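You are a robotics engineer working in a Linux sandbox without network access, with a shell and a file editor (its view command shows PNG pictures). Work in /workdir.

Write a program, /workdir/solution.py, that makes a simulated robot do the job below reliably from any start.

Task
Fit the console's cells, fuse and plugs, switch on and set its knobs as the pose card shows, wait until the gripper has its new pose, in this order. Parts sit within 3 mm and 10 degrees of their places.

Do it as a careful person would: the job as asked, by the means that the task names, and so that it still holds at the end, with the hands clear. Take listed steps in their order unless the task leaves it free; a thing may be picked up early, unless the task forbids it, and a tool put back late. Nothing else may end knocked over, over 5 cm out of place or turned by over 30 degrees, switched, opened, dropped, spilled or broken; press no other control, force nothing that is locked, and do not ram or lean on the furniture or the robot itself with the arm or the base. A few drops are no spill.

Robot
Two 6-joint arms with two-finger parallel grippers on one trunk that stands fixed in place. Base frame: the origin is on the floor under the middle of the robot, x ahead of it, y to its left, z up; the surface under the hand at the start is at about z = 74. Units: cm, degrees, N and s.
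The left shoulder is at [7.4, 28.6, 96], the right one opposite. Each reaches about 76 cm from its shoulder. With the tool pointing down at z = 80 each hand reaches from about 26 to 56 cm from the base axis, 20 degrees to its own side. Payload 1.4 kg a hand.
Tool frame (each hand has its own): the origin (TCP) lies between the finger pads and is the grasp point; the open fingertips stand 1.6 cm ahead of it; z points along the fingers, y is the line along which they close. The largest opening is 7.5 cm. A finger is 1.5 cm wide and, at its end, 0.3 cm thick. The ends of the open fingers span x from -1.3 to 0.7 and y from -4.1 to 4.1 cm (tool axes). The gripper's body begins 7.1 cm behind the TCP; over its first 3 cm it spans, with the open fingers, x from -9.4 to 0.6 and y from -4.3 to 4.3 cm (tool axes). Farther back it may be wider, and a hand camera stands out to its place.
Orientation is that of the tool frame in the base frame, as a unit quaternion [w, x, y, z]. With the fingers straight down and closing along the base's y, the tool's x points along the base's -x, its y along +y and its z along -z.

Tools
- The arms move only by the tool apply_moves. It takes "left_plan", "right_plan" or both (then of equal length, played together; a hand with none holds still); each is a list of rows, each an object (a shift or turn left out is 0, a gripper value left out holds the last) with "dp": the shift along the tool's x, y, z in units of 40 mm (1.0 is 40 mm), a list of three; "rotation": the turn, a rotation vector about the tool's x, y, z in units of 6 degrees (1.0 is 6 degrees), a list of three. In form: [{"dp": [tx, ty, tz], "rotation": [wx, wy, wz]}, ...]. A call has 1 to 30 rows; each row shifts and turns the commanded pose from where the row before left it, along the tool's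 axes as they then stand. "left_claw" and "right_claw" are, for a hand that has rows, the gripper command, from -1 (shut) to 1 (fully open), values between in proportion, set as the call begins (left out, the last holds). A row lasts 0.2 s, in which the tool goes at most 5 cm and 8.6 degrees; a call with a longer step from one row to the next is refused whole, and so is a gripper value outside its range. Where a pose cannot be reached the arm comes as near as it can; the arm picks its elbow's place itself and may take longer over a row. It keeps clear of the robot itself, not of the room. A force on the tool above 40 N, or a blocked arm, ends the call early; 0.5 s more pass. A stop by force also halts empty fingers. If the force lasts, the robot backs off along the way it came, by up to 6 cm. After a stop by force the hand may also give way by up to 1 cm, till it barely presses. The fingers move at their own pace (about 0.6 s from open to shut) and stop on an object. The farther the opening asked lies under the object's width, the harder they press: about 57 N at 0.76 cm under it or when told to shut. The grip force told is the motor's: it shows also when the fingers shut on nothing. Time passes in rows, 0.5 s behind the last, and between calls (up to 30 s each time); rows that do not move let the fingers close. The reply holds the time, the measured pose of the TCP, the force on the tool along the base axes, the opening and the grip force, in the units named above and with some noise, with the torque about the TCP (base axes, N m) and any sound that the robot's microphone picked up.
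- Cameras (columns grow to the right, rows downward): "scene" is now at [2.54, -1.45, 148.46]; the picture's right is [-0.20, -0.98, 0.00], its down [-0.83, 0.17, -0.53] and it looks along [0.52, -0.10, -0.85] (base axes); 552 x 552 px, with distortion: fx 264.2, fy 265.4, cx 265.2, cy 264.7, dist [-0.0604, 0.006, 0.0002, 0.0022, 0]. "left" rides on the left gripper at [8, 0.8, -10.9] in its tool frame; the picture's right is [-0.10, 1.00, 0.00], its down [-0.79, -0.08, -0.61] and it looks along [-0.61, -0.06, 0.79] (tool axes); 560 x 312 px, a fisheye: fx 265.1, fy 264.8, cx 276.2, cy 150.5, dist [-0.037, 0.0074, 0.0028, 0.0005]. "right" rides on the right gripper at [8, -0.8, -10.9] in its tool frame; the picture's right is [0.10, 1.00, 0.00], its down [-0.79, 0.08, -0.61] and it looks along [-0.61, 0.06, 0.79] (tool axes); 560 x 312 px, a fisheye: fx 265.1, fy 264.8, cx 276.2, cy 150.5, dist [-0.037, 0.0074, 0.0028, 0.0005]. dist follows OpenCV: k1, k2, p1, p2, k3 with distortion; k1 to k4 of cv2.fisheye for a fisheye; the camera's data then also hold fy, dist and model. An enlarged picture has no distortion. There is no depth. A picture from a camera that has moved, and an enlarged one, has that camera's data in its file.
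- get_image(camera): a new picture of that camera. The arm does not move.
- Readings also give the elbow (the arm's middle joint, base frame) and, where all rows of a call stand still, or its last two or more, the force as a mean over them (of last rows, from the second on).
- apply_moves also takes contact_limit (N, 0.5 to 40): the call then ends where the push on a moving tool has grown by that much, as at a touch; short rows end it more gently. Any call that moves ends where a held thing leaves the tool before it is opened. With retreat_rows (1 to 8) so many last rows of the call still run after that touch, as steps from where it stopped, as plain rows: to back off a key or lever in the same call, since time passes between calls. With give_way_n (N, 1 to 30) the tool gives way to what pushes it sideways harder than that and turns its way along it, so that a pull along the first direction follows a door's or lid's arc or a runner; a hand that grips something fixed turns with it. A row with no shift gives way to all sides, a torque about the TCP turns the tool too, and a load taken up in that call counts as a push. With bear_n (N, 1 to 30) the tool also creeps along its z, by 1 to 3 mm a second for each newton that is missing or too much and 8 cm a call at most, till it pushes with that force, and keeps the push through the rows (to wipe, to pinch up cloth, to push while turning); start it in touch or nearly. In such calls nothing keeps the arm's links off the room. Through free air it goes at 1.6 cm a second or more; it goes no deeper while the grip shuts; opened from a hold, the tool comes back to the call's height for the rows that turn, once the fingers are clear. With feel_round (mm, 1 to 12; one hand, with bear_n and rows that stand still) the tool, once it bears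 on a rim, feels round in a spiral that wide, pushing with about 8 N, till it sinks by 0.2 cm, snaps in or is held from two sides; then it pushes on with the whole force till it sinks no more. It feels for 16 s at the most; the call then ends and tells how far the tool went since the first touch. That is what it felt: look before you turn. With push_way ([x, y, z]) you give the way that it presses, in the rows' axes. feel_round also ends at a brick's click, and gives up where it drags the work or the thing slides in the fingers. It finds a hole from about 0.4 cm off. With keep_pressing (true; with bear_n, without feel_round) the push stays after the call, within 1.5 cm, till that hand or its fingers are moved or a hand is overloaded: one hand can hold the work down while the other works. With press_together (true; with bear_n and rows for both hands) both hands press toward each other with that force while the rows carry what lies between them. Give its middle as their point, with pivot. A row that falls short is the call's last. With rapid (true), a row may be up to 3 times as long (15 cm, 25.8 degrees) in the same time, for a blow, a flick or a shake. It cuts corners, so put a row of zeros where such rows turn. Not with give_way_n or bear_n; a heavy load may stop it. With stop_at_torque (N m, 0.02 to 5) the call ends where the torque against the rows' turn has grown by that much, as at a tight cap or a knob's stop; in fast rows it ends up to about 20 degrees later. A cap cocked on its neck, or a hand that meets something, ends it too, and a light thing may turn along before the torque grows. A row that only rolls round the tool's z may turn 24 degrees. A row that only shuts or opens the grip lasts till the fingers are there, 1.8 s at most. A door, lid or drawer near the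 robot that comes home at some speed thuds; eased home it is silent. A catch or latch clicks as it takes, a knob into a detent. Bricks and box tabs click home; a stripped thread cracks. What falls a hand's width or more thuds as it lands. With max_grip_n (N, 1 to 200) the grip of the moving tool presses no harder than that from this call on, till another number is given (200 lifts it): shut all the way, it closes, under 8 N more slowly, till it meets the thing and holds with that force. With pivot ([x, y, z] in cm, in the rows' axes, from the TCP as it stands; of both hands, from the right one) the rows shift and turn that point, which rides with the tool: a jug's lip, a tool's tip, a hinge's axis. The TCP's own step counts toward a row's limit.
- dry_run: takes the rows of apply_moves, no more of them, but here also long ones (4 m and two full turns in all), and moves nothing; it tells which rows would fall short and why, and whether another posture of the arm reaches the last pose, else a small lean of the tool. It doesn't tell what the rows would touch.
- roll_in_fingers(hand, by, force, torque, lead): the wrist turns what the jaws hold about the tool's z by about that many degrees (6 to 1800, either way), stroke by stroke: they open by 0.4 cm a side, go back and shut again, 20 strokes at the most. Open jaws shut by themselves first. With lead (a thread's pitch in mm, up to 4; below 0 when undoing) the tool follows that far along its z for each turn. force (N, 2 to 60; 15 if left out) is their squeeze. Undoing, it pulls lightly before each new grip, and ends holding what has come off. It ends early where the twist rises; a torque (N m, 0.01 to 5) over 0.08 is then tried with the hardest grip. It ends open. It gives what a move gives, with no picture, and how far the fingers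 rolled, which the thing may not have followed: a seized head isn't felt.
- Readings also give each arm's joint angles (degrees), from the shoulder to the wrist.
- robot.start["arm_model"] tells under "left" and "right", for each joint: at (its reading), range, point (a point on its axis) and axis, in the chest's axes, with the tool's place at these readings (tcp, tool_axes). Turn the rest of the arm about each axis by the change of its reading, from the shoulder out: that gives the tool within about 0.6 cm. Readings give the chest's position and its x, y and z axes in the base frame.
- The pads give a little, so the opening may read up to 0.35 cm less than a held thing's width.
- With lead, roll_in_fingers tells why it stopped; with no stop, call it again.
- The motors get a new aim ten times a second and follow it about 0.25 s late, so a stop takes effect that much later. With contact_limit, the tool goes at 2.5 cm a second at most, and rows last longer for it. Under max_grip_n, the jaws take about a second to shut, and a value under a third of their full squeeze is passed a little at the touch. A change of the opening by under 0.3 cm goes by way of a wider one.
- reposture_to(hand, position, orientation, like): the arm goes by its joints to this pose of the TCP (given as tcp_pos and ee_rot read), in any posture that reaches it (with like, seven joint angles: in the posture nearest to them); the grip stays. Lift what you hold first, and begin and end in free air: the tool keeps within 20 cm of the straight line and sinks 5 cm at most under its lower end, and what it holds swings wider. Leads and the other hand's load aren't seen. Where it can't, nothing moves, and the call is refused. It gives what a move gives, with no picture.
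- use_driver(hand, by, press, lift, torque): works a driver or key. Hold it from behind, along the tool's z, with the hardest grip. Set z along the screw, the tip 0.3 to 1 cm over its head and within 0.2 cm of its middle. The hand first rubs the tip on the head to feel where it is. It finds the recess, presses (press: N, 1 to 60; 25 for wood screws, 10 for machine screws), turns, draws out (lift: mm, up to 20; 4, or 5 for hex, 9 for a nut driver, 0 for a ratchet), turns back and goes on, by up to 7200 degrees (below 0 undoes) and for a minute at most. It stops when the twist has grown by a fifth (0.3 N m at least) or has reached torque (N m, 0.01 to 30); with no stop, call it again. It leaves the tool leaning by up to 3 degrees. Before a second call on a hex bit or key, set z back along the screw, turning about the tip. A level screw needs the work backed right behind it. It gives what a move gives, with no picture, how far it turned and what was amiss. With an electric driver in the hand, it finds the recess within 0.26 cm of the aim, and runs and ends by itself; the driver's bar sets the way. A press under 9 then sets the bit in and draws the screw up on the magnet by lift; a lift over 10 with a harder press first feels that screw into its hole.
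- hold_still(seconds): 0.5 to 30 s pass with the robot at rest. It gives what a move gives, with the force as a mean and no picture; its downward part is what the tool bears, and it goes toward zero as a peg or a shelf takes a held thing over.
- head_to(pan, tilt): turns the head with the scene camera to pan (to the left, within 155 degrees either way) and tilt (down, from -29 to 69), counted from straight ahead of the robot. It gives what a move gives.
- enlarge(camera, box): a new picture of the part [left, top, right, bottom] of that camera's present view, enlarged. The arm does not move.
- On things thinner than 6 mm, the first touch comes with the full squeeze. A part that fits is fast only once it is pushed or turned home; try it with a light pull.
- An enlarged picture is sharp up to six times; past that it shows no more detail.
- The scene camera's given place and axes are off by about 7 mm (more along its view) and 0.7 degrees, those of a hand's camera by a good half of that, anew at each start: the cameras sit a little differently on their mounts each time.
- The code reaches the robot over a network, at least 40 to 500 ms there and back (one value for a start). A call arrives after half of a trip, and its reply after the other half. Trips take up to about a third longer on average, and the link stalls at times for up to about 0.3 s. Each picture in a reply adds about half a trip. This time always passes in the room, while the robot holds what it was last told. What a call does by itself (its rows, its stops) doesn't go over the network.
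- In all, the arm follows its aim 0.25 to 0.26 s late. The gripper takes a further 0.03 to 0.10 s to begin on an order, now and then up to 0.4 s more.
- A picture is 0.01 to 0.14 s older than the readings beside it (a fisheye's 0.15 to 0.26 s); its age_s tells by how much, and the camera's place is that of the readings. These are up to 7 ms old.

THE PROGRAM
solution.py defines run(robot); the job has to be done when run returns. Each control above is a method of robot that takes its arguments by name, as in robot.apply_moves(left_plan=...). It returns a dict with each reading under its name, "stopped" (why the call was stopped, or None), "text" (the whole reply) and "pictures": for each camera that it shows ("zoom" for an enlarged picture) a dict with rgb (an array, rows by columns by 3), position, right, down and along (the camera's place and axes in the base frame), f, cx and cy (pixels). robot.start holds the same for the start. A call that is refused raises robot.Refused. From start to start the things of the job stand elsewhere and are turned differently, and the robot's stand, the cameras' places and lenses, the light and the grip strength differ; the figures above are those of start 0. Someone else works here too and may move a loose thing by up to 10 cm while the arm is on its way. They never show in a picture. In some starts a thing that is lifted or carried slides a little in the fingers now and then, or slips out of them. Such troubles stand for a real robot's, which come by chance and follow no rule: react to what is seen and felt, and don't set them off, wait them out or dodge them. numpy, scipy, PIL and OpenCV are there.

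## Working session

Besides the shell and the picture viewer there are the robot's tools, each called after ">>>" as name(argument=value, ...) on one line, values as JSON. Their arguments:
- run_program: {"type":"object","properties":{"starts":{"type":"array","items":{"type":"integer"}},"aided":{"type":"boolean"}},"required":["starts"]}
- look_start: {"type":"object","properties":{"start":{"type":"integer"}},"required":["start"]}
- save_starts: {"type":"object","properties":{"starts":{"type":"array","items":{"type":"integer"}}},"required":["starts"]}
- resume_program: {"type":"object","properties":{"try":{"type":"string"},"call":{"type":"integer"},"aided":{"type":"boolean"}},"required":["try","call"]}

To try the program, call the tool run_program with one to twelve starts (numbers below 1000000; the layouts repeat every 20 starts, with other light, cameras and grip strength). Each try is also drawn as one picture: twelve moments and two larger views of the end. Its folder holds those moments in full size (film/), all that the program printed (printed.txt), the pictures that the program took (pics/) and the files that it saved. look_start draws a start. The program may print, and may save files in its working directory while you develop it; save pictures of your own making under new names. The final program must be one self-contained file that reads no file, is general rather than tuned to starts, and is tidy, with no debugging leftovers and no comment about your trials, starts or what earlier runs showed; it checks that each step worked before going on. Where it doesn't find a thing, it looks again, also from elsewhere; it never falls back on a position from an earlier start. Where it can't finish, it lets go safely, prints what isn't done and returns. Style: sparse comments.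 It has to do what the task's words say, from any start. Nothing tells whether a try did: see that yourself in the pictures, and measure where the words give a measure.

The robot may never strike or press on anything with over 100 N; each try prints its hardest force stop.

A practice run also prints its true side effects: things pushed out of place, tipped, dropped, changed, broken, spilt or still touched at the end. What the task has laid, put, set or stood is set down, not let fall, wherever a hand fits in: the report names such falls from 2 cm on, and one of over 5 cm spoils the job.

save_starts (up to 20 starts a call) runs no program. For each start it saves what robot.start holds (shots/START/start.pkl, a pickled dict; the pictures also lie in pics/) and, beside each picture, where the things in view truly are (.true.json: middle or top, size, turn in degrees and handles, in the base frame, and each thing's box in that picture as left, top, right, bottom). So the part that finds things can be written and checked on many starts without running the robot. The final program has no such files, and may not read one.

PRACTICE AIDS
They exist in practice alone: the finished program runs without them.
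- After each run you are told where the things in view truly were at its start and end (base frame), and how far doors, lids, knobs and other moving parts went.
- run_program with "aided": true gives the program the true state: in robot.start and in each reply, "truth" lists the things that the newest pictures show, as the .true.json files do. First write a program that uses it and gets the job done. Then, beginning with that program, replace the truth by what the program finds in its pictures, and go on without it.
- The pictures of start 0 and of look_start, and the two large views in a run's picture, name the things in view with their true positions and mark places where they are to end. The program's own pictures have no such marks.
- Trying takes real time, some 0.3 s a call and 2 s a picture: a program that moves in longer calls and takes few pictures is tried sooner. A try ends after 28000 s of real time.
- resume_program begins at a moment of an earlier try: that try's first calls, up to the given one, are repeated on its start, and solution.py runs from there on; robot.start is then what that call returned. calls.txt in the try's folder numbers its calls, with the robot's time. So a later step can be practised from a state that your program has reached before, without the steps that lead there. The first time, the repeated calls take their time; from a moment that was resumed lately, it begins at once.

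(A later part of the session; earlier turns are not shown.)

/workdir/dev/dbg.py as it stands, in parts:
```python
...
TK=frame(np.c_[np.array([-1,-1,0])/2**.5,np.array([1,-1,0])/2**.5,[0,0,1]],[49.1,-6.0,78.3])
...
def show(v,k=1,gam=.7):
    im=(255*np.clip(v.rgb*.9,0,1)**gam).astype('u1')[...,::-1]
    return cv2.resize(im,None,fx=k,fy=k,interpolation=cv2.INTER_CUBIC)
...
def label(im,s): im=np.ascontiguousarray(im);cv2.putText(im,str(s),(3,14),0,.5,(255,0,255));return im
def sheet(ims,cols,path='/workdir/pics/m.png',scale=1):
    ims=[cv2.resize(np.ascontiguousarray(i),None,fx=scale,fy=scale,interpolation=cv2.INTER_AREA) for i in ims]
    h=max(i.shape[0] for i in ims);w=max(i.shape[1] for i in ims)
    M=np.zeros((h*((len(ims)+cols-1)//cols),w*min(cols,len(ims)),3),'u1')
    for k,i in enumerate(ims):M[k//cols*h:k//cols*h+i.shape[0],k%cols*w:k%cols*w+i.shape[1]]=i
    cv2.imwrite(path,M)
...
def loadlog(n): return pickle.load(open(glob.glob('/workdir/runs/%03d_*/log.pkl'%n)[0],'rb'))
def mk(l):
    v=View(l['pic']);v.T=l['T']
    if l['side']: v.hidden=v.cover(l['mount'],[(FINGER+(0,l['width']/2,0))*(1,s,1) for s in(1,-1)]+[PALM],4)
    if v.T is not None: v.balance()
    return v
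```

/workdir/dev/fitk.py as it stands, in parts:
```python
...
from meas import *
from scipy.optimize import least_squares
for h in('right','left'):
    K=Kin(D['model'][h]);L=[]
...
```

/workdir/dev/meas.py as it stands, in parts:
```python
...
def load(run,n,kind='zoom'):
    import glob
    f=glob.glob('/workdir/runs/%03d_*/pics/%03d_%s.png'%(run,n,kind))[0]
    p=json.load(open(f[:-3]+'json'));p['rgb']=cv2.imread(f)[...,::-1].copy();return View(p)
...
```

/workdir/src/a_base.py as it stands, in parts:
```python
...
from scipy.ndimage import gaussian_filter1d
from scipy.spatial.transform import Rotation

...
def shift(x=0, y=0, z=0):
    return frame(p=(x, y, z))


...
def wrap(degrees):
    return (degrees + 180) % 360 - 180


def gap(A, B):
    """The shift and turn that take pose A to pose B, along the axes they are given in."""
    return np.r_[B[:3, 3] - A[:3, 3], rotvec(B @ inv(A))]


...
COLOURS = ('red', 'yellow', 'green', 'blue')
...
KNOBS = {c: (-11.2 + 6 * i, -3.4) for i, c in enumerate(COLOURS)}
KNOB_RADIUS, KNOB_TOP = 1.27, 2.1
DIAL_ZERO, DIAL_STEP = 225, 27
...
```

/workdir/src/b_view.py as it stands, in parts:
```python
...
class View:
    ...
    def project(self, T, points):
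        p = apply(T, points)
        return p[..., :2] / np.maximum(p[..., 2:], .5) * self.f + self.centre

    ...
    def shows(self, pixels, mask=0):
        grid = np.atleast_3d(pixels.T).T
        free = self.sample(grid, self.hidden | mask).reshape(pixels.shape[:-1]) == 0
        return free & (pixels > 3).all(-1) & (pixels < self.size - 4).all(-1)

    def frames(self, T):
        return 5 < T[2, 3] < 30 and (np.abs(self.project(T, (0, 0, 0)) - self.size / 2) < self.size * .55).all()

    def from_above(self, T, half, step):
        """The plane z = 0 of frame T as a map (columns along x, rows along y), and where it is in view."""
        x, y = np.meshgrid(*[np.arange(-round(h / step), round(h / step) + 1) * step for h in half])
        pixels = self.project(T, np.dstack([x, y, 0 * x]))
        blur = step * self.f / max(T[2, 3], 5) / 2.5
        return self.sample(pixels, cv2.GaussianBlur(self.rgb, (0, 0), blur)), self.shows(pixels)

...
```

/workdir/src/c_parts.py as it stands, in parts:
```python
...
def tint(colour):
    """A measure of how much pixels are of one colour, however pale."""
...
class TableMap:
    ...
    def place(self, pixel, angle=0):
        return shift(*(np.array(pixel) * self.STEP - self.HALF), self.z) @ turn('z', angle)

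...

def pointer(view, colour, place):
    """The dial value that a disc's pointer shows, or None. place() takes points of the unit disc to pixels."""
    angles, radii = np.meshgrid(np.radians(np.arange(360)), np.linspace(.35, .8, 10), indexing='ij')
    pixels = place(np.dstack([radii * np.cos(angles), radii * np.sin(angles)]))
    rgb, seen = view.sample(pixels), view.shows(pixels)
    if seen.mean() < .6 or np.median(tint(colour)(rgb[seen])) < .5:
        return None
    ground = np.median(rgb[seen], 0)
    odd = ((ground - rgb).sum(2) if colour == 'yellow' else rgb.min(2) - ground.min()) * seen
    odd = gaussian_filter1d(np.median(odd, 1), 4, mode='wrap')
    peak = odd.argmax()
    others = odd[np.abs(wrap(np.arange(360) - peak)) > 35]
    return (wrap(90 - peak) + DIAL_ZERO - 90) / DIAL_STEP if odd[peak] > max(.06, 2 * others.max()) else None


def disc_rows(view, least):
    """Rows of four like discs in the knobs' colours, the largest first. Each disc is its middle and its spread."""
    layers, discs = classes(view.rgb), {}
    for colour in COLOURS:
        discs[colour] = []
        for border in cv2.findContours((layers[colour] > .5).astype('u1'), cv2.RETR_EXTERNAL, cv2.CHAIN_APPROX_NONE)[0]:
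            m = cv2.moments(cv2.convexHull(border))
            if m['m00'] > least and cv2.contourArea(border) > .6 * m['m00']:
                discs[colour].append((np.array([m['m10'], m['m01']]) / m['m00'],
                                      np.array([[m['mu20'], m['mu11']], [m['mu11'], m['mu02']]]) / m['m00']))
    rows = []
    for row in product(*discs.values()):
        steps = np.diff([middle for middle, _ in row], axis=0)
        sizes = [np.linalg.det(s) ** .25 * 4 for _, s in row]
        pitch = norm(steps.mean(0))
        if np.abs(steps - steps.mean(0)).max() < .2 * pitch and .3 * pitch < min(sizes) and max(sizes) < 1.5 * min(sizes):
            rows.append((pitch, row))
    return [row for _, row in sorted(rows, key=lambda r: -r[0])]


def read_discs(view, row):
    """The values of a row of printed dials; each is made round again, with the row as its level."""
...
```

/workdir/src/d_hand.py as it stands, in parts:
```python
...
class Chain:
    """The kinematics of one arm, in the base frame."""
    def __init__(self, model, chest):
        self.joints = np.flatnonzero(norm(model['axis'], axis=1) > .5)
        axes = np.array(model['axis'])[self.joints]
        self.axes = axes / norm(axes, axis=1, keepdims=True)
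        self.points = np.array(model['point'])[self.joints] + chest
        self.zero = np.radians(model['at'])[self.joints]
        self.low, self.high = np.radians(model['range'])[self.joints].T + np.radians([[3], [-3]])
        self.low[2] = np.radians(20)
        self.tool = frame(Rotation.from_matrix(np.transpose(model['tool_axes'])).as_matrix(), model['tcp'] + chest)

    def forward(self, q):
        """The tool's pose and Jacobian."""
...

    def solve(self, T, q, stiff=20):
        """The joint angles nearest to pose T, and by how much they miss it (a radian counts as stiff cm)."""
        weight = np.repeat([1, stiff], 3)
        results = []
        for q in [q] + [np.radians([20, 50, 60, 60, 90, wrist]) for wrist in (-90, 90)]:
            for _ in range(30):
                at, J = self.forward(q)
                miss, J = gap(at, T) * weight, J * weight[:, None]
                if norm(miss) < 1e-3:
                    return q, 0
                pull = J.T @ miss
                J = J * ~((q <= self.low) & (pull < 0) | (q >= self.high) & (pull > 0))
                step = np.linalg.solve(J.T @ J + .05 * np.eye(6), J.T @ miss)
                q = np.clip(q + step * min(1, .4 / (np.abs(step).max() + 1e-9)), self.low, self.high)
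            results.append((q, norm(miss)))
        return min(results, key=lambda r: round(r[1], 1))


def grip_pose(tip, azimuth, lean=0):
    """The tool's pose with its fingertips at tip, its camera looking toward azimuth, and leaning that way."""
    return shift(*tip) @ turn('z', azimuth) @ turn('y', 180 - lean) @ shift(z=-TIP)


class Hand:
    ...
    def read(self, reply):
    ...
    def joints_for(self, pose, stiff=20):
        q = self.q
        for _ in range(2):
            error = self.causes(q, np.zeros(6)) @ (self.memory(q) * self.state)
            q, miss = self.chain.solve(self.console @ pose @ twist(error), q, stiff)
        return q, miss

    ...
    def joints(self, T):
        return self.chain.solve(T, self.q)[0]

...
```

```bash
cd /workdir && cat > /tmp/a.py <<'E'
exec(open('/workdir/dev/dbg.py').read())
L=loadlog(16)
last=None
for i,l in enumerate(L):
    if not l['side']: continue
    v=mk(l)
    vals=[]
    for c in COLOURS:
        top=v.T@shift(*KNOBS[c],KNOB_TOP)
        vals.append(pointer(v,c,lambda p:v.project(top,KNOB_RADIUS*np.dstack([p,0*p[...,0]]))))
    if vals[2] is not None and (i%4==0 or l['tag'].startswith(('knob','switch'))): print(i,l['n'],l['tag'],l['side'],[None if x is None else round(x,2) for x in vals],l['pose'][:3,3])
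E
python3 /tmp/a.py
```

```text
16 44 over right [None, None, np.float64(5.07), None] [4.32 5.42 4.23]
20 52 down right [None, None, np.float64(5.11), None] [4.29 5.39 2.79]
32 79 over right [None, None, np.float64(5.11), np.float64(2.04)] [4.09 2.14 5.74]
36 87 over right [None, None, np.float64(5.33), np.float64(2.04)] [4.15 2.15 3.87]
128 294 take right [None, None, np.float64(5.15), None] [14.6  10.73  7.1 ]
197 443 switch right [None, None, np.float64(5.15), np.float64(2.04)] [12.12 -2.67  4.75]
213 484 knob yellow right [np.float64(6.15), np.float64(-0.11), np.float64(5.07), None] [-2.83 -4.08  4.56]
214 488 knob yellow left [None, np.float64(-0.11), np.float64(3.89), None] [-5.06 -4.    7.  ]
215 490 knob yellow left [None, np.float64(-0.15), np.float64(3.89), None] [-5.1  -3.74  4.95]
216 492 knob yellow left [None, np.float64(-0.15), np.float64(3.89), None] [-5.09 -3.76  3.29]
217 494 knob yellow left [None, np.float64(-0.19), np.float64(3.89), None] [-5.09 -3.68  2.36]
218 496 knob yellow left [None, np.float64(-0.15), np.float64(3.89), None] [-5.08 -3.6   3.06]
219 498 knob yellow left [None, np.float64(-0.19), np.float64(3.89), None] [-4.97 -3.61  2.37]
220 500 knob yellow left [None, np.float64(-0.19), np.float64(3.89), None] [-4.95 -3.7   2.7 ]
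223 509 knob yellow left [np.float64(6.15), np.float64(2.52), np.float64(3.89), None] [-5.25 -2.87  8.84]
224 511 knob yellow left [None, np.float64(2.52), np.float64(3.89), None] [-5.13 -3.38  5.57]
225 513 knob yellow left [None, np.float64(2.52), np.float64(3.89), None] [-5.03 -3.75  4.13]
226 515 knob yellow left [None, np.float64(2.48), np.float64(3.89), None] [-4.97 -3.63  3.58]
227 517 knob yellow left [None, np.float64(2.48), np.float64(3.89), None] [-4.96 -3.63  3.26]
228 519 knob yellow left [None, np.float64(2.48), np.float64(3.89), None] [-4.95 -3.69  2.42]
231 529 knob green right [np.float64(6.15), np.float64(5.3), np.float64(3.96), np.float64(2.0)] [ 0.92 -3.66  7.21]
232 532 knob green right [None, np.float64(5.3), np.float64(4.0), np.float64(2.04)] [ 0.74 -3.22  6.88]
233 534 knob green right [None, np.float64(5.33), np.float64(4.0), np.float64(2.04)] [ 0.89 -3.31  4.84]
234 536 knob green right [None, np.float64(5.33), np.float64(4.07), np.float64(2.04)] [ 0.67 -3.28  3.96]
235 538 knob green right [None, np.float64(5.37), np.float64(4.0), np.float64(2.04)] [ 0.93 -3.43  2.97]
236 540 knob green right [None, np.float64(5.52), np.float64(4.04), np.float64(2.04)] [ 0.82 -3.41  2.95]
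237 542 knob green right [None, np.float64(5.44), np.float64(4.04), np.float64(2.04)] [ 0.82 -3.4   2.77]
238 545 knob green right [None, None, np.float64(6.07), np.float64(1.93)] [ 0.87 -3.48  2.6 ]
239 549 knob green right [None, None, np.float64(6.0), np.float64(1.93)] [ 1.13 -3.55  4.19]
240 551 knob green right [None, np.float64(5.3), np.float64(6.0), np.float64(2.04)] [ 0.79 -3.41  6.8 ]
241 553 knob green right [None, np.float64(5.41), np.float64(6.04), np.float64(2.04)] [ 0.98 -3.46  4.92]
242 555 knob green right [None, np.float64(5.41), np.float64(6.07), np.float64(2.04)] [ 0.93 -3.43  3.48]
243 557 knob green right [None, np.float64(5.33), np.float64(6.04), np.float64(2.04)] [ 0.68 -3.39  3.34]
244 559 knob green right [None, np.float64(5.63), np.float64(6.07), np.float64(2.04)] [ 1.   -3.46  2.6 ]
245 562 knob green right [None, None, np.float64(8.07), np.float64(1.93)] [ 0.92 -3.53  2.59]
246 566 knob green right [None, None, np.float64(8.04), np.float64(1.93)] [ 1.06 -3.57  4.45]
247 568 knob blue right [None, np.float64(5.33), np.float64(8.0), np.float64(2.0)] [ 6.67 -3.6   6.86]
253 583 knob blue right [None, None, np.float64(8.07), np.float64(7.15)] [ 6.75 -3.23  2.63]
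254 587 knob blue right [None, None, np.float64(8.07), np.float64(7.07)] [ 6.77 -3.25  4.84]
```

```bash
cd /workdir && sed -n '478,492p' runs/016_start9/calls.txt | cut -c1-300; cat > /tmp/a.py <<'E'
exec(open('/workdir/dev/dbg.py').read())
L=loadlog(16)
for i in (211,212,213,214):
    l=L[i];print(i,l['n'],l['side'],l['width']);print(l['pose'])
sheet([label(show(mk(L[i])),i) for i in (212,213,214,231)],2)
E
python3 /tmp/a.py; ls runs/016_start9/film
```

```text
478 569.7 s apply_moves
479 571.1 s apply_moves
480 572.2 s apply_moves
481 572.5 s enlarge
482 579.8 s apply_moves
483 585.6 s apply_moves
484 585.9 s enlarge
485 587.1 s apply_moves
486 593.8 s apply_moves
487 599.9 s apply_moves
488 600.2 s enlarge
489 601.7 s apply_moves
490 602.0 s enlarge
491 603.9 s apply_moves
492 604.2 s enlarge
211 477 left 2.5
[[ -0.19  -0.98   0.06 -11.3 ]
 [ -0.92   0.2    0.32  -3.89]
 [ -0.33   0.    -0.94   2.59]
 [  0.     0.     0.     1.  ]]
212 481 left 4.0
[[ -0.19  -0.98   0.06 -11.33]
 [ -0.92   0.2    0.32  -3.81]
 [ -0.33   0.    -0.94   5.1 ]
 [  0.     0.     0.     1.  ]]
213 484 right 4.0
[[ 0.96 -0.22 -0.17 -2.83]
 [-0.22 -0.98  0.04 -4.08]
 [-0.17  0.   -0.98  4.56]
 [ 0.    0.    0.    1.  ]]
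214 488 left 4.0
[[ 0.68 -0.71 -0.18 -5.06]
 [-0.69 -0.7   0.17 -4.  ]
 [-0.25  0.01 -0.97  7.  ]
 [ 0.    0.    0.    1.  ]]
00_0s.png
01_34s.png
02_62s.png
03_96s.png
04_137s.png
05_175s.png
06_248s.png
07_312s.png
08_433s.png
09_600s.png
10_666s.png
11_759s.png
```

View /workdir/pics/m.png

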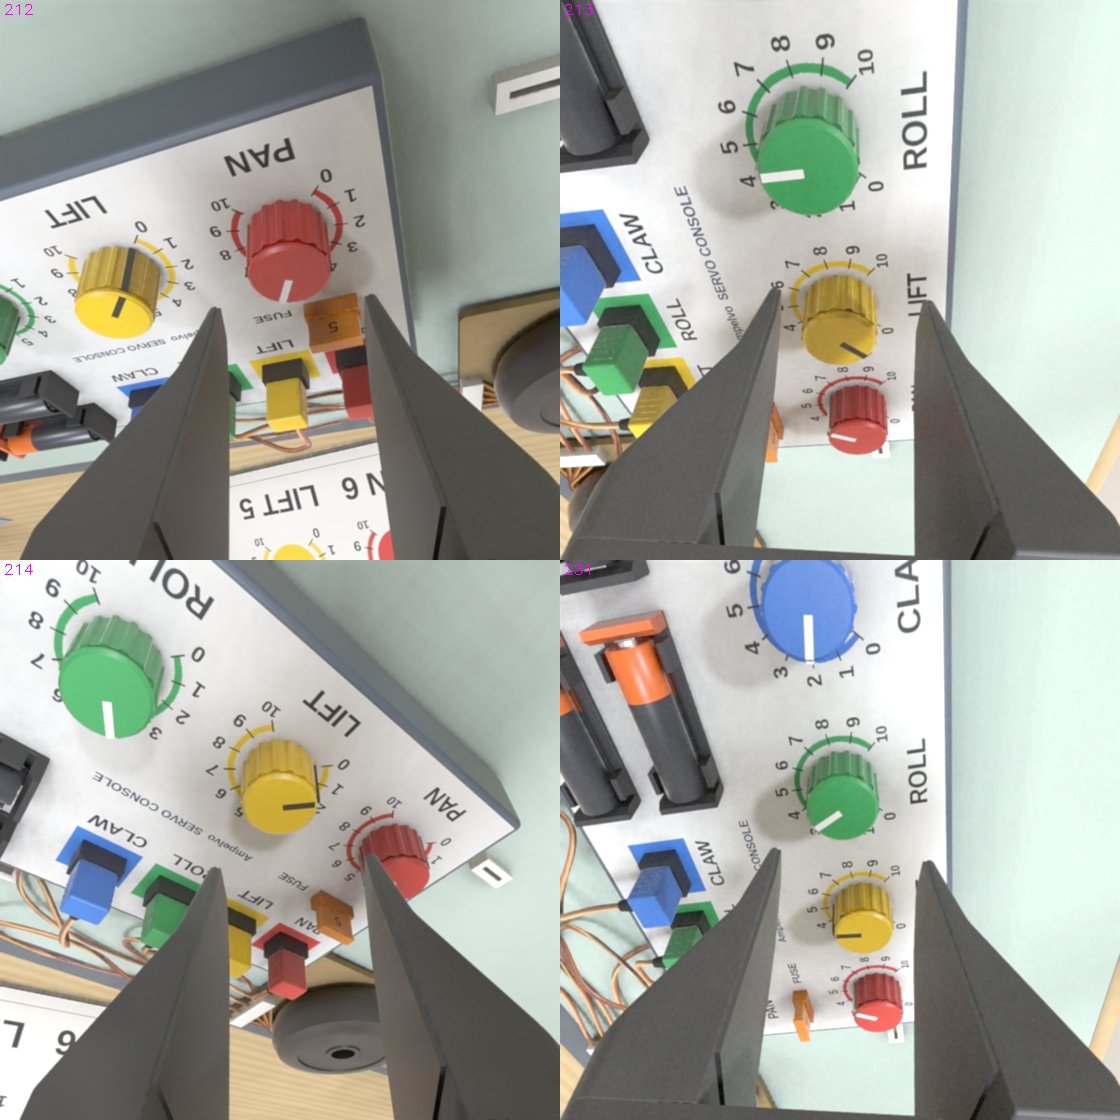

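```bash
cd /workdir && cat > /tmp/a.py <<'E'
exec(open('/workdir/dev/dbg.py').read())
L=loadlog(16)
st=pickle.load(open(glob.glob('/workdir/shots/*/start.pkl')[0],'rb'))
print(st['arm_model']['right'])
ch={s:Chain(st['arm_model'][s],np.array(st['chest position'])) for s in('left','right')}
for i in (197,212,213,214,231,232):
    l=L[i];c=ch[l['side']]
    q0=np.radians([20,50,60,60,90,0])
    qc,m=c.solve(l['command'],q0);qr,m2=c.solve(l['reading'],q0)
    print(i,l['side'],gap(l['reading'],l['command'])*(1,1,1,57,57,57),np.degrees(qc),m,np.degrees(qr),m2,l['reading'][:3,3])
E
python3 /tmp/a.py; grep -n "call 48[0-9]" runs/016_start9/printed.txt
```

```text
{'at': [4.22, -2.3, 0.0, 107.16, 74.71, 89.35, 4.13], 'range': [[-148.0, 173.0], [-88.0, 118.0], [0.0, 0.0], [2.0, 175.0], [-88.0, 88.0], [2.0, 178.0], [-118.0, 118.0]], 'point': [[6.0, -30.0, -4.09], [7.99, -29.85, 0.0], [7.99, -29.85, 0.0], [6.94, -29.93, 26.38], [32.09, -28.07, 25.9], [36.08, -27.78, 18.53], [32.17, -28.03, 14.97]], 'axis': [[0.0, 0.0, 1.0], [-0.0737, 0.9973, 0.0], [0.0, 0.0, 0.0], [-0.0737, 0.9973, 0.0], [-0.0737, 0.9973, 0.0], [-0.9973, -0.0737, -0.0077], [0.0068, 0.0119, -0.9999]], 'slides': [False, False, False, False, False, False, False], 'tcp': [27.86, -27.88, 1.84], 'tool_axes': [[-1.0, -0.0016, -0.0068], [-0.0017, 0.9999, 0.0118], [0.0068, 0.0119, -0.9999]]}
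197 right [ 0.33  0.2   1.06  0.78 -1.02  0.01] [ 29.08  37.92  86.01  57.15  89.1  -17.  ] 0 [ 29.13  39.2   86.7   56.45  89.29 -16.93] 0 [ 38.72 -13.01  83.11]
212 left [ 0.01  0.02  0.19  0.05  0.02 -0.02] [ 26.72  65.87  35.58  61.32  80.33 -28.71] 0 [ 26.74  65.72  36.31  60.7   80.3  -28.67] 0 [54.58  4.7  83.43]
213 right [-0.29 -0.09 -0.87 -0.64  1.04  0.04] [33.7  74.94 20.63 77.53 88.84  0.18] 0 [33.61 73.36 21.76 76.76 88.87  0.13] 0 [48.51 -1.35 82.95]
214 left [-0.11 -0.21 -0.6   0.47  0.12  0.16] [34.44 71.41 21.48 75.55 98.59 32.97] 0 [34.08 70.28 22.39 75.34 98.17 32.52] 0 [49.91  0.3  85.34]
231 right [ 0.04  0.01 -0.49  0.01  0.14  0.04] [32.2  64.65 34.6  78.5  88.7   0.26] 0 [32.24 64.38 33.97 79.27 88.78  0.33] 0 [45.99 -4.35 85.61]
232 right [-0.08  0.16  0.53  0.73 -0.29  0.48] [ 33.7   62.39  37.06  77.56  86.82 -26.2 ] 0 [ 33.62  63.59  36.04  78.01  87.29 -25.81] 0 [46.46 -4.47 85.32]
```

```bash
cd /workdir && python3 - <<'E'
import re
p='src/d_hand.py';s=open(p).read()
old=s[s.index("                pull = J.T @ miss\n"):s.index("                q = np.clip(q + step")]
new='''                for _ in range(2):
                    step = np.linalg.solve(J.T @ J + .05 * np.eye(6), J.T @ miss)
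                    J = J * ~((q <= self.low) & (step < 0) | (q >= self.high) & (step > 0))
'''
s=s.replace(old,new);open(p,'w').write(s)
E
cat > /tmp/a.py <<'E'
exec(open('/workdir/dev/dbg.py').read())
L=loadlog(16)
st=pickle.load(open(glob.glob('/workdir/shots/*/start.pkl')[0],'rb'))
ch={s:Chain(st['arm_model'][s],np.array(st['chest position'])) for s in('left','right')}
c=ch['right']
for lean in (0,5,10):
  for z in (1.1,5.6,8):
    T=TK@shift(-5.2,-3.4,z)@grip_pose((0,0,0),167,lean)
    q,m=c.solve(T,c.zero,3);print(lean,z,np.degrees(q),m,gap(c.forward(q)[0],T)*(1,1,1,57,57,57))
idx=[i for i,l in enumerate(L) if l['tag']=='switch']
print(idx,len(L))
sheet([label(show(mk(L[i])),i) for i in (idx[0],idx[-1],2,len(L)-1)],2)
E
python3 /tmp/a.py
```

```text
0 1.1 [33.98 76.45 20.   71.17 89.99  2.06] 0.6533253935256744 [ 0.07  0.04  0.01 -6.9  10.21  0.08]
0 5.6 [ 36.92  70.8   20.    85.   110.86  61.39] 3.996348187812423 [ 2.06  1.2  -0.44  5.17 21.44 56.27]
0 8 [ 35.81  68.04  20.    85.   106.79  55.55] 3.7597056365634596 [ 2.03  1.19 -0.33  1.92 18.6  52.05]
5 1.1 [34.04 76.45 20.   71.42 90.17  2.06] 0.37667025356488476 [ 0.04  0.03  0.01 -3.98  5.88  0.03]
5 5.6 [34.04 71.38 20.   74.11 90.17  2.07] 0.5022851995764642 [ 0.05  0.03  0.02 -5.31  7.84  0.03]
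5 8 [ 36.87  68.16  20.    85.   109.86  54.66] 3.6236930445402162 [ 1.96  1.15 -0.32  4.07 16.16 50.63]
10 1.1 [34.1  76.46 20.   71.66 90.36  2.07] 0.0998682511694947 [ 0.01  0.01  0.   -1.06  1.56  0.  ]
10 5.6 [34.1  71.38 20.   74.36 90.36  2.07] 0.22552337217120388 [ 0.02  0.02  0.01 -2.39  3.52  0.  ]
10 8 [34.1  68.67 20.   75.42 90.36  2.07] 0.3126134002214082 [ 0.03  0.02  0.01 -3.31  4.88  0.  ]
[188, 189, 190, 191, 192, 193, 194, 195, 196, 197] 259
```

View /workdir/pics/m.png

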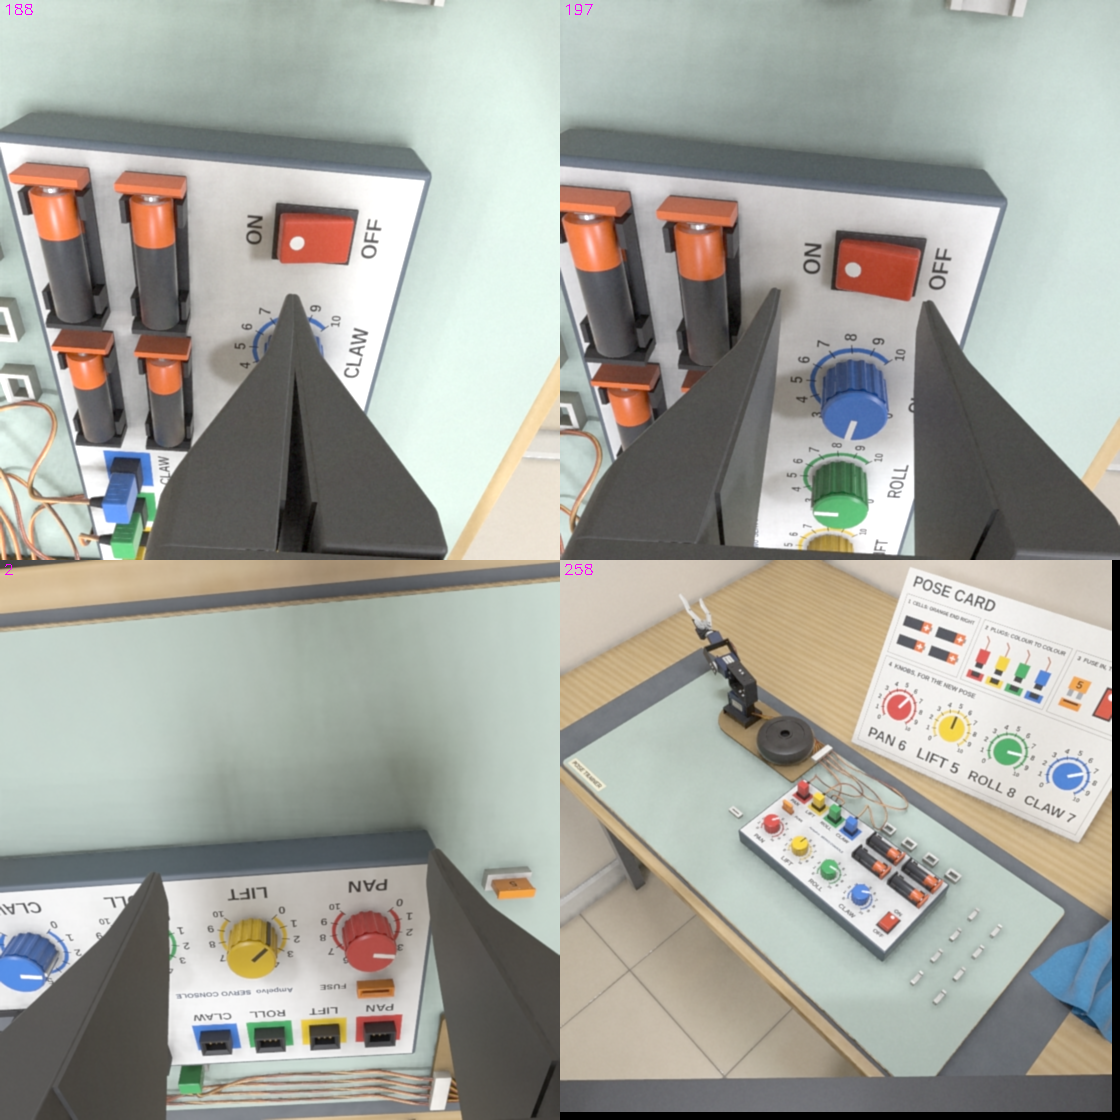

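```bash
cd /workdir && python3 - <<'E'
p='src/d_hand.py';s=open(p).read()
old=s[s.index("    def solve(self, T, q, stiff=20):"):s.index("def grip_pose(")]
new='''    def solve(self, T, q, stiff=20, bent=20):
        """The joint angles nearest to pose T, and by how much they miss it (a radian counts as stiff cm)."""
        weight, low = np.repeat([1, stiff], 3), self.low.copy()
        low[2] = np.radians(bent)
        results = []
        for start in [q] + [np.radians([20, 50, 60, 60, 90, wrist]) for wrist in (-90, 90)]:
            fit = least_squares(lambda q: gap(T, self.forward(q)[0]) * weight, np.clip(start, low, self.high),
                                lambda q: self.forward(q)[1] * weight[:, None], (low, self.high), ftol=1e-3, xtol=1e-5, max_nfev=40)
            results.append((fit.x, norm(fit.fun)))
            if norm(fit.fun) < 1e-2:
                break
        return min(results, key=lambda r: round(r[1], 1))


'''
s=s.replace(old,new).replace("        self.low[2] = np.radians(20)\n","")
s=s.replace("return self.chain.solve(T, self.q)[0]","return self.chain.solve(T, self.q, bent=5)[0]")
open(p,'w').write(s)
p='src/a_base.py';s=open(p).read()
s=s.replace("from scipy.spatial","from scipy.optimize import least_squares\nfrom scipy.spatial");open(p,'w').write(s)
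E
cat > /tmp/a.py <<'E'
exec(open('/workdir/dev/dbg.py').read())
st=pickle.load(open(glob.glob('/workdir/shots/*/start.pkl')[0],'rb'))
ch={s:Chain(st['arm_model'][s],np.array(st['chest position'])) for s in('left','right')}
c=ch['right']
for lean in (0,5,10,25):
  for z in (1.1,5.6,8):
    T=TK@shift(-5.2,-3.4,z)@grip_pose((0,0,0),167,lean)
    t=time.time();q,m=c.solve(T,c.zero,3);print(lean,z,np.degrees(q),round(m,4),gap(c.forward(q)[0],T)*(1,1,1,57,57,57),round(time.time()-t,3))
rng=np.random.default_rng(0);E=[];t=time.time()
for i in range(200):
    q=rng.uniform(c.low,c.high);q[:5]=np.radians([rng.uniform(-20,60),rng.uniform(0,80),rng.uniform(22,120),rng.uniform(20,84),rng.uniform(60,120)])
    T=c.forward(q)[0];r,m=c.solve(T,q+rng.normal(0,.02,6));E.append(np.abs(r-q).max())
print(np.max(E),(time.time()-t)/200)
E
python3 /tmp/a.py
```

```text
0 1.1 [33.98 76.45 20.   71.17 89.99  2.06] 0.6533 [ 0.07  0.04  0.01 -6.9  10.21  0.08] 0.043
0 5.6 [33.97 71.39 20.   73.86 89.99  2.08] 0.7788 [ 0.08  0.05  0.03 -8.23 12.16  0.1 ] 0.027
0 8 [33.97 68.69 20.   74.92 89.98  2.09] 0.8656 [ 0.08  0.06  0.03 -9.15 13.51  0.11] 0.028
5 1.1 [34.04 76.44 20.01 71.42 90.17  2.06] 0.3767 [ 0.04  0.03  0.01 -3.98  5.88  0.03] 0.03
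5 5.6 [34.04 71.37 20.03 74.1  90.17  2.07] 0.5024 [ 0.05  0.03  0.02 -5.31  7.84  0.03] 0.032
5 8 [34.04 68.67 20.   75.17 90.17  2.07] 0.5893 [ 0.06  0.04  0.02 -6.23  9.2   0.04] 0.025
10 1.1 [34.1  76.46 20.   71.66 90.36  2.07] 0.0999 [ 0.01  0.01  0.   -1.06  1.56  0.  ] 0.038
10 5.6 [34.1  71.38 20.   74.36 90.36  2.07] 0.2255 [ 0.02  0.02  0.01 -2.39  3.52  0.  ] 0.033
10 8 [34.1  68.67 20.   75.42 90.36  2.07] 0.3126 [ 0.03  0.02  0.01 -3.31  4.88  0.  ] 0.032
25 1.1 [34.31 51.95 69.81 33.27 90.98  2.09] 0.0 [-0.  0.  0. -0. -0. -0.] 0.009
25 5.6 [34.31 49.02 64.63 41.37 90.98  2.09] 0.0 [ 0.  0. -0. -0.  0. -0.] 0.009
25 8 [34.31 48.12 60.75 46.16 90.98  2.09] 0.0 [ 0.  0.  0. -0.  0. -0.] 0.009
3.173176121862298e-08 0.00419204831123352
```

```bash
cd /workdir && cat > /tmp/a.py <<'E'
exec(open('/workdir/dev/dbg.py').read())
L=loadlog(16)
V=[(i,mk(l)) for i,l in enumerate(L[:198]) if l['T'] is not None and i>0 and i%2]
true=dict(red=2,yellow=0,green=5,blue=2)
for h in (1.95,2.0,2.05,2.1,2.15):
    E={c:[] for c in COLOURS}
    for i,v in V:
        for c in COLOURS:
            top=v.T@shift(*KNOBS[c],h)
            if not v.frames(top): continue
            x=pointer(v,c,lambda p:v.project(top,KNOB_RADIUS*np.dstack([p,0*p[...,0]])))
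            if x is not None: E[c].append(x-true[c])
    print(h,{c:(len(e),round(np.median(e),3),round(np.std(e),3)) for c,e in E.items()})
ims=[]
for i in (1,2,197,212,213,231,247,254):
    v=mk(L[i])
    for c in COLOURS:
        top=v.T@shift(*KNOBS[c],2.1)
        rgb,seen=v.from_above(top,(1.6,1.6),.02)
        im=(255*np.clip(rgb*.9,0,1)**.7).astype('u1')[::-1,:,::-1].copy()
        cv2.circle(im,(80,80),int(1.27/.02),(255,255,0));cv2.circle(im,(80,80),1,(255,255,0))
        ims.append(label(im,i))
sheet(ims,8)
E
python3 /tmp/a.py
```

```text
1.95 {'red': (25, np.float64(-0.407), np.float64(0.403)), 'yellow': (19, np.float64(0.074), np.float64(0.055)), 'green': (11, np.float64(-0.333), np.float64(1.034)), 'blue': (14, np.float64(-0.241), np.float64(0.212))}
2.0 {'red': (24, np.float64(-0.222), np.float64(0.222)), 'yellow': (19, np.float64(0.074), np.float64(1.668)), 'green': (10, np.float64(-0.185), np.float64(0.108)), 'blue': (14, np.float64(-0.148), np.float64(0.113))}
2.05 {'red': (24, np.float64(-0.037), np.float64(0.102)), 'yellow': (17, np.float64(0.0), np.float64(0.037)), 'green': (11, np.float64(-0.037), np.float64(0.136)), 'blue': (14, np.float64(-0.037), np.float64(0.021))}
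2.1 {'red': (23, np.float64(0.111), np.float64(0.128)), 'yellow': (16, np.float64(-0.037), np.float64(0.069)), 'green': (11, np.float64(0.111), np.float64(0.162)), 'blue': (14, np.float64(0.037), np.float64(0.08))}
2.15 {'red': (23, np.float64(0.296), np.float64(0.308)), 'yellow': (15, np.float64(-0.074), np.float64(0.07)), 'green': (10, np.float64(0.222), np.float64(0.068)), 'blue': (13, np.float64(0.148), np.float64(0.063))}
```

View /workdir/pics/m.png

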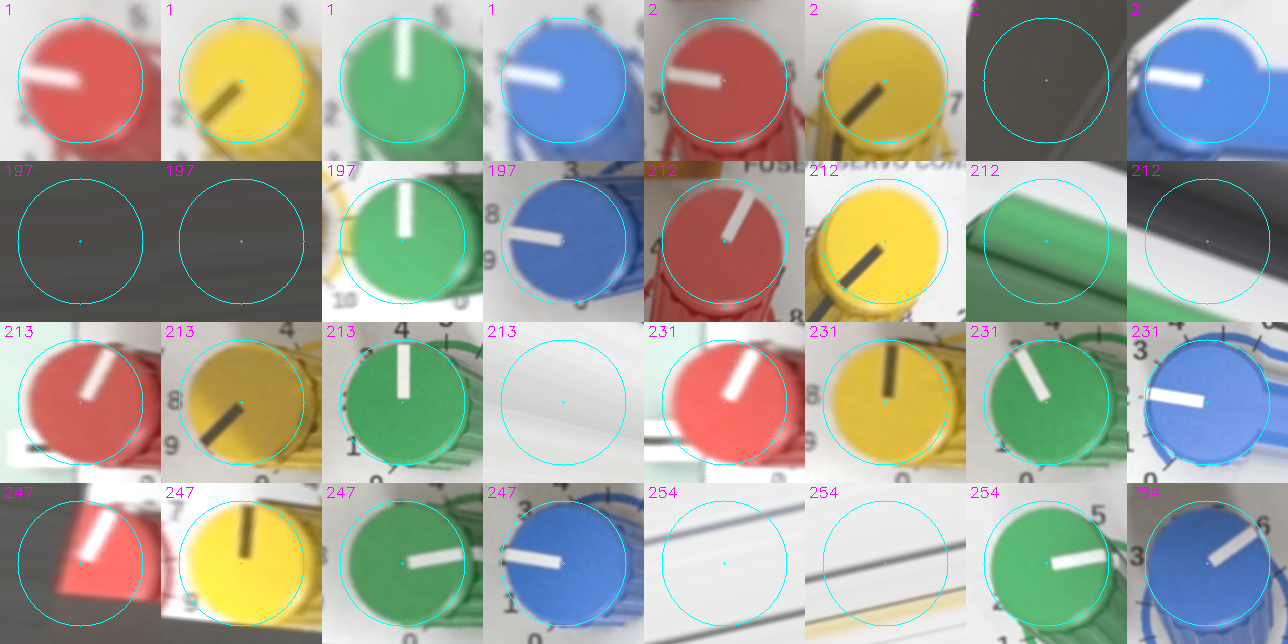

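```bash
cd /workdir && python3 - <<'E'
p='src/c_parts.py';s=open(p).read()
old=s[s.index("def pointer(view"):s.index("def disc_rows(")]
new='''def pointer(view, colour, place):
    """The dial value that a disc's pointer shows, or None. place() takes points of the unit disc to pixels."""
    def sample(points):
        pixels = place(np.dstack([points.real, points.imag]))
        return view.sample(pixels), view.shows(pixels)

    def contrast(rgb):
        return (ground - rgb).sum(2) if colour == 'yellow' else rgb.min(2) - ground.min()

    rgb, seen = sample(np.outer(np.exp(1j * np.radians(np.arange(360))), np.linspace(.35, .8, 10)))
    if seen.mean() < .6 or np.median(tint(colour)(rgb[seen])) < .5:
        return None
    ground = np.median(rgb[seen], 0)
    odd = gaussian_filter1d(np.median(contrast(rgb) * seen, 1), 4, mode='wrap')
    angle = odd.argmax()
    if odd[angle] < max(.06, 2 * odd[np.abs(wrap(np.arange(360) - angle)) > 35].max()):
        return None
    along, across = np.linspace(.2, .72, 14), np.linspace(-.25, .25, 41)
    rgb, seen = sample((along[:, None] + 1j * across) * np.exp(1j * np.radians(angle)))
    bar = contrast(rgb)
    bar = np.maximum(bar - .5 * bar.max(1, keepdims=True), 1e-9)
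    angle += np.degrees(np.arctan(np.polyfit(along, bar @ across / bar.sum(1), 1)[0]))
    return (wrap(90 - angle) + DIAL_ZERO - 90) / DIAL_STEP if seen.all() else None


'''
s=s.replace(old,new);open(p,'w').write(s)
p='src/a_base.py';s=open(p).read()
s=s.replace("KNOB_RADIUS, KNOB_TOP = 1.27, 2.1","KNOB_RADIUS, KNOB_TOP = 1.27, 2.06");open(p,'w').write(s)
E
cat > /tmp/a.py <<'E'
exec(open('/workdir/dev/dbg.py').read())
L=loadlog(16)
V=[(i,mk(l)) for i,l in enumerate(L) if l['T'] is not None and i>0]
true=dict(red=2,yellow=0,green=5,blue=2)
E={c:[] for c in COLOURS}
for i,v in V:
    r=[]
    for c in COLOURS:
        top=v.T@shift(*KNOBS[c],KNOB_TOP)
        x=pointer(v,c,lambda p:v.project(top,KNOB_RADIUS*np.dstack([p,0*p[...,0]]))) if v.frames(top) or not L[i]['side'] else None
        r.append(x)
        if x is not None and i<198: E[c].append(x-true[c])
    if not L[i]['side'] or i>210 and i%3==0: print(i,[x and round(float(x),2) for x in r])
for c,e in E.items(): print(c,len(e),np.percentile(e,[0,10,50,90,100]))
v=mk(L[0]);print(read_discs(v,disc_rows(v,900)[0]))
E
python3 /tmp/a.py
```

```text
1 [2.01, -0.01, 5.01, 2.05]
213 [6.03, 0.01, 5.0, None]
216 [None, -0.0, 3.93, None]
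219 [None, 0.0, 3.93, None]
222 [6.02, 2.57, None, 2.01]
225 [None, 2.58, 3.93, None]
228 [None, 2.58, 3.94, None]
231 [6.01, 5.18, 3.93, 2.01]
234 [None, None, 3.93, 2.01]
237 [None, None, 3.91, 2.0]
240 [None, None, 5.94, 2.01]
243 [None, None, 5.88, 2.01]
246 [None, None, 7.96, 2.01]
249 [None, 5.17, None, 2.0]
252 [None, None, None, 2.0]
255 [5.97, 5.15, 8.05, 7.1]
256 [5.98, 5.16, 8.05, 7.1]
257 [5.98, 5.13, 8.04, 7.09]
258 [5.98, 5.15, 8.05, 7.1]
red 47 [-0.06 -0.01  0.    0.01  0.05]
yellow 21 [-0.01 -0.    0.01  0.02  0.02]
green 17 [-0.01 -0.    0.    0.02  0.02]
blue 28 [-0.    0.    0.01  0.02  0.05]
{'red': np.float64(6.028771794247456), 'yellow': np.float64(4.9986153465643515), 'green': np.float64(8.015482768977087), 'blue': np.float64(7.0012349626890975)}
```

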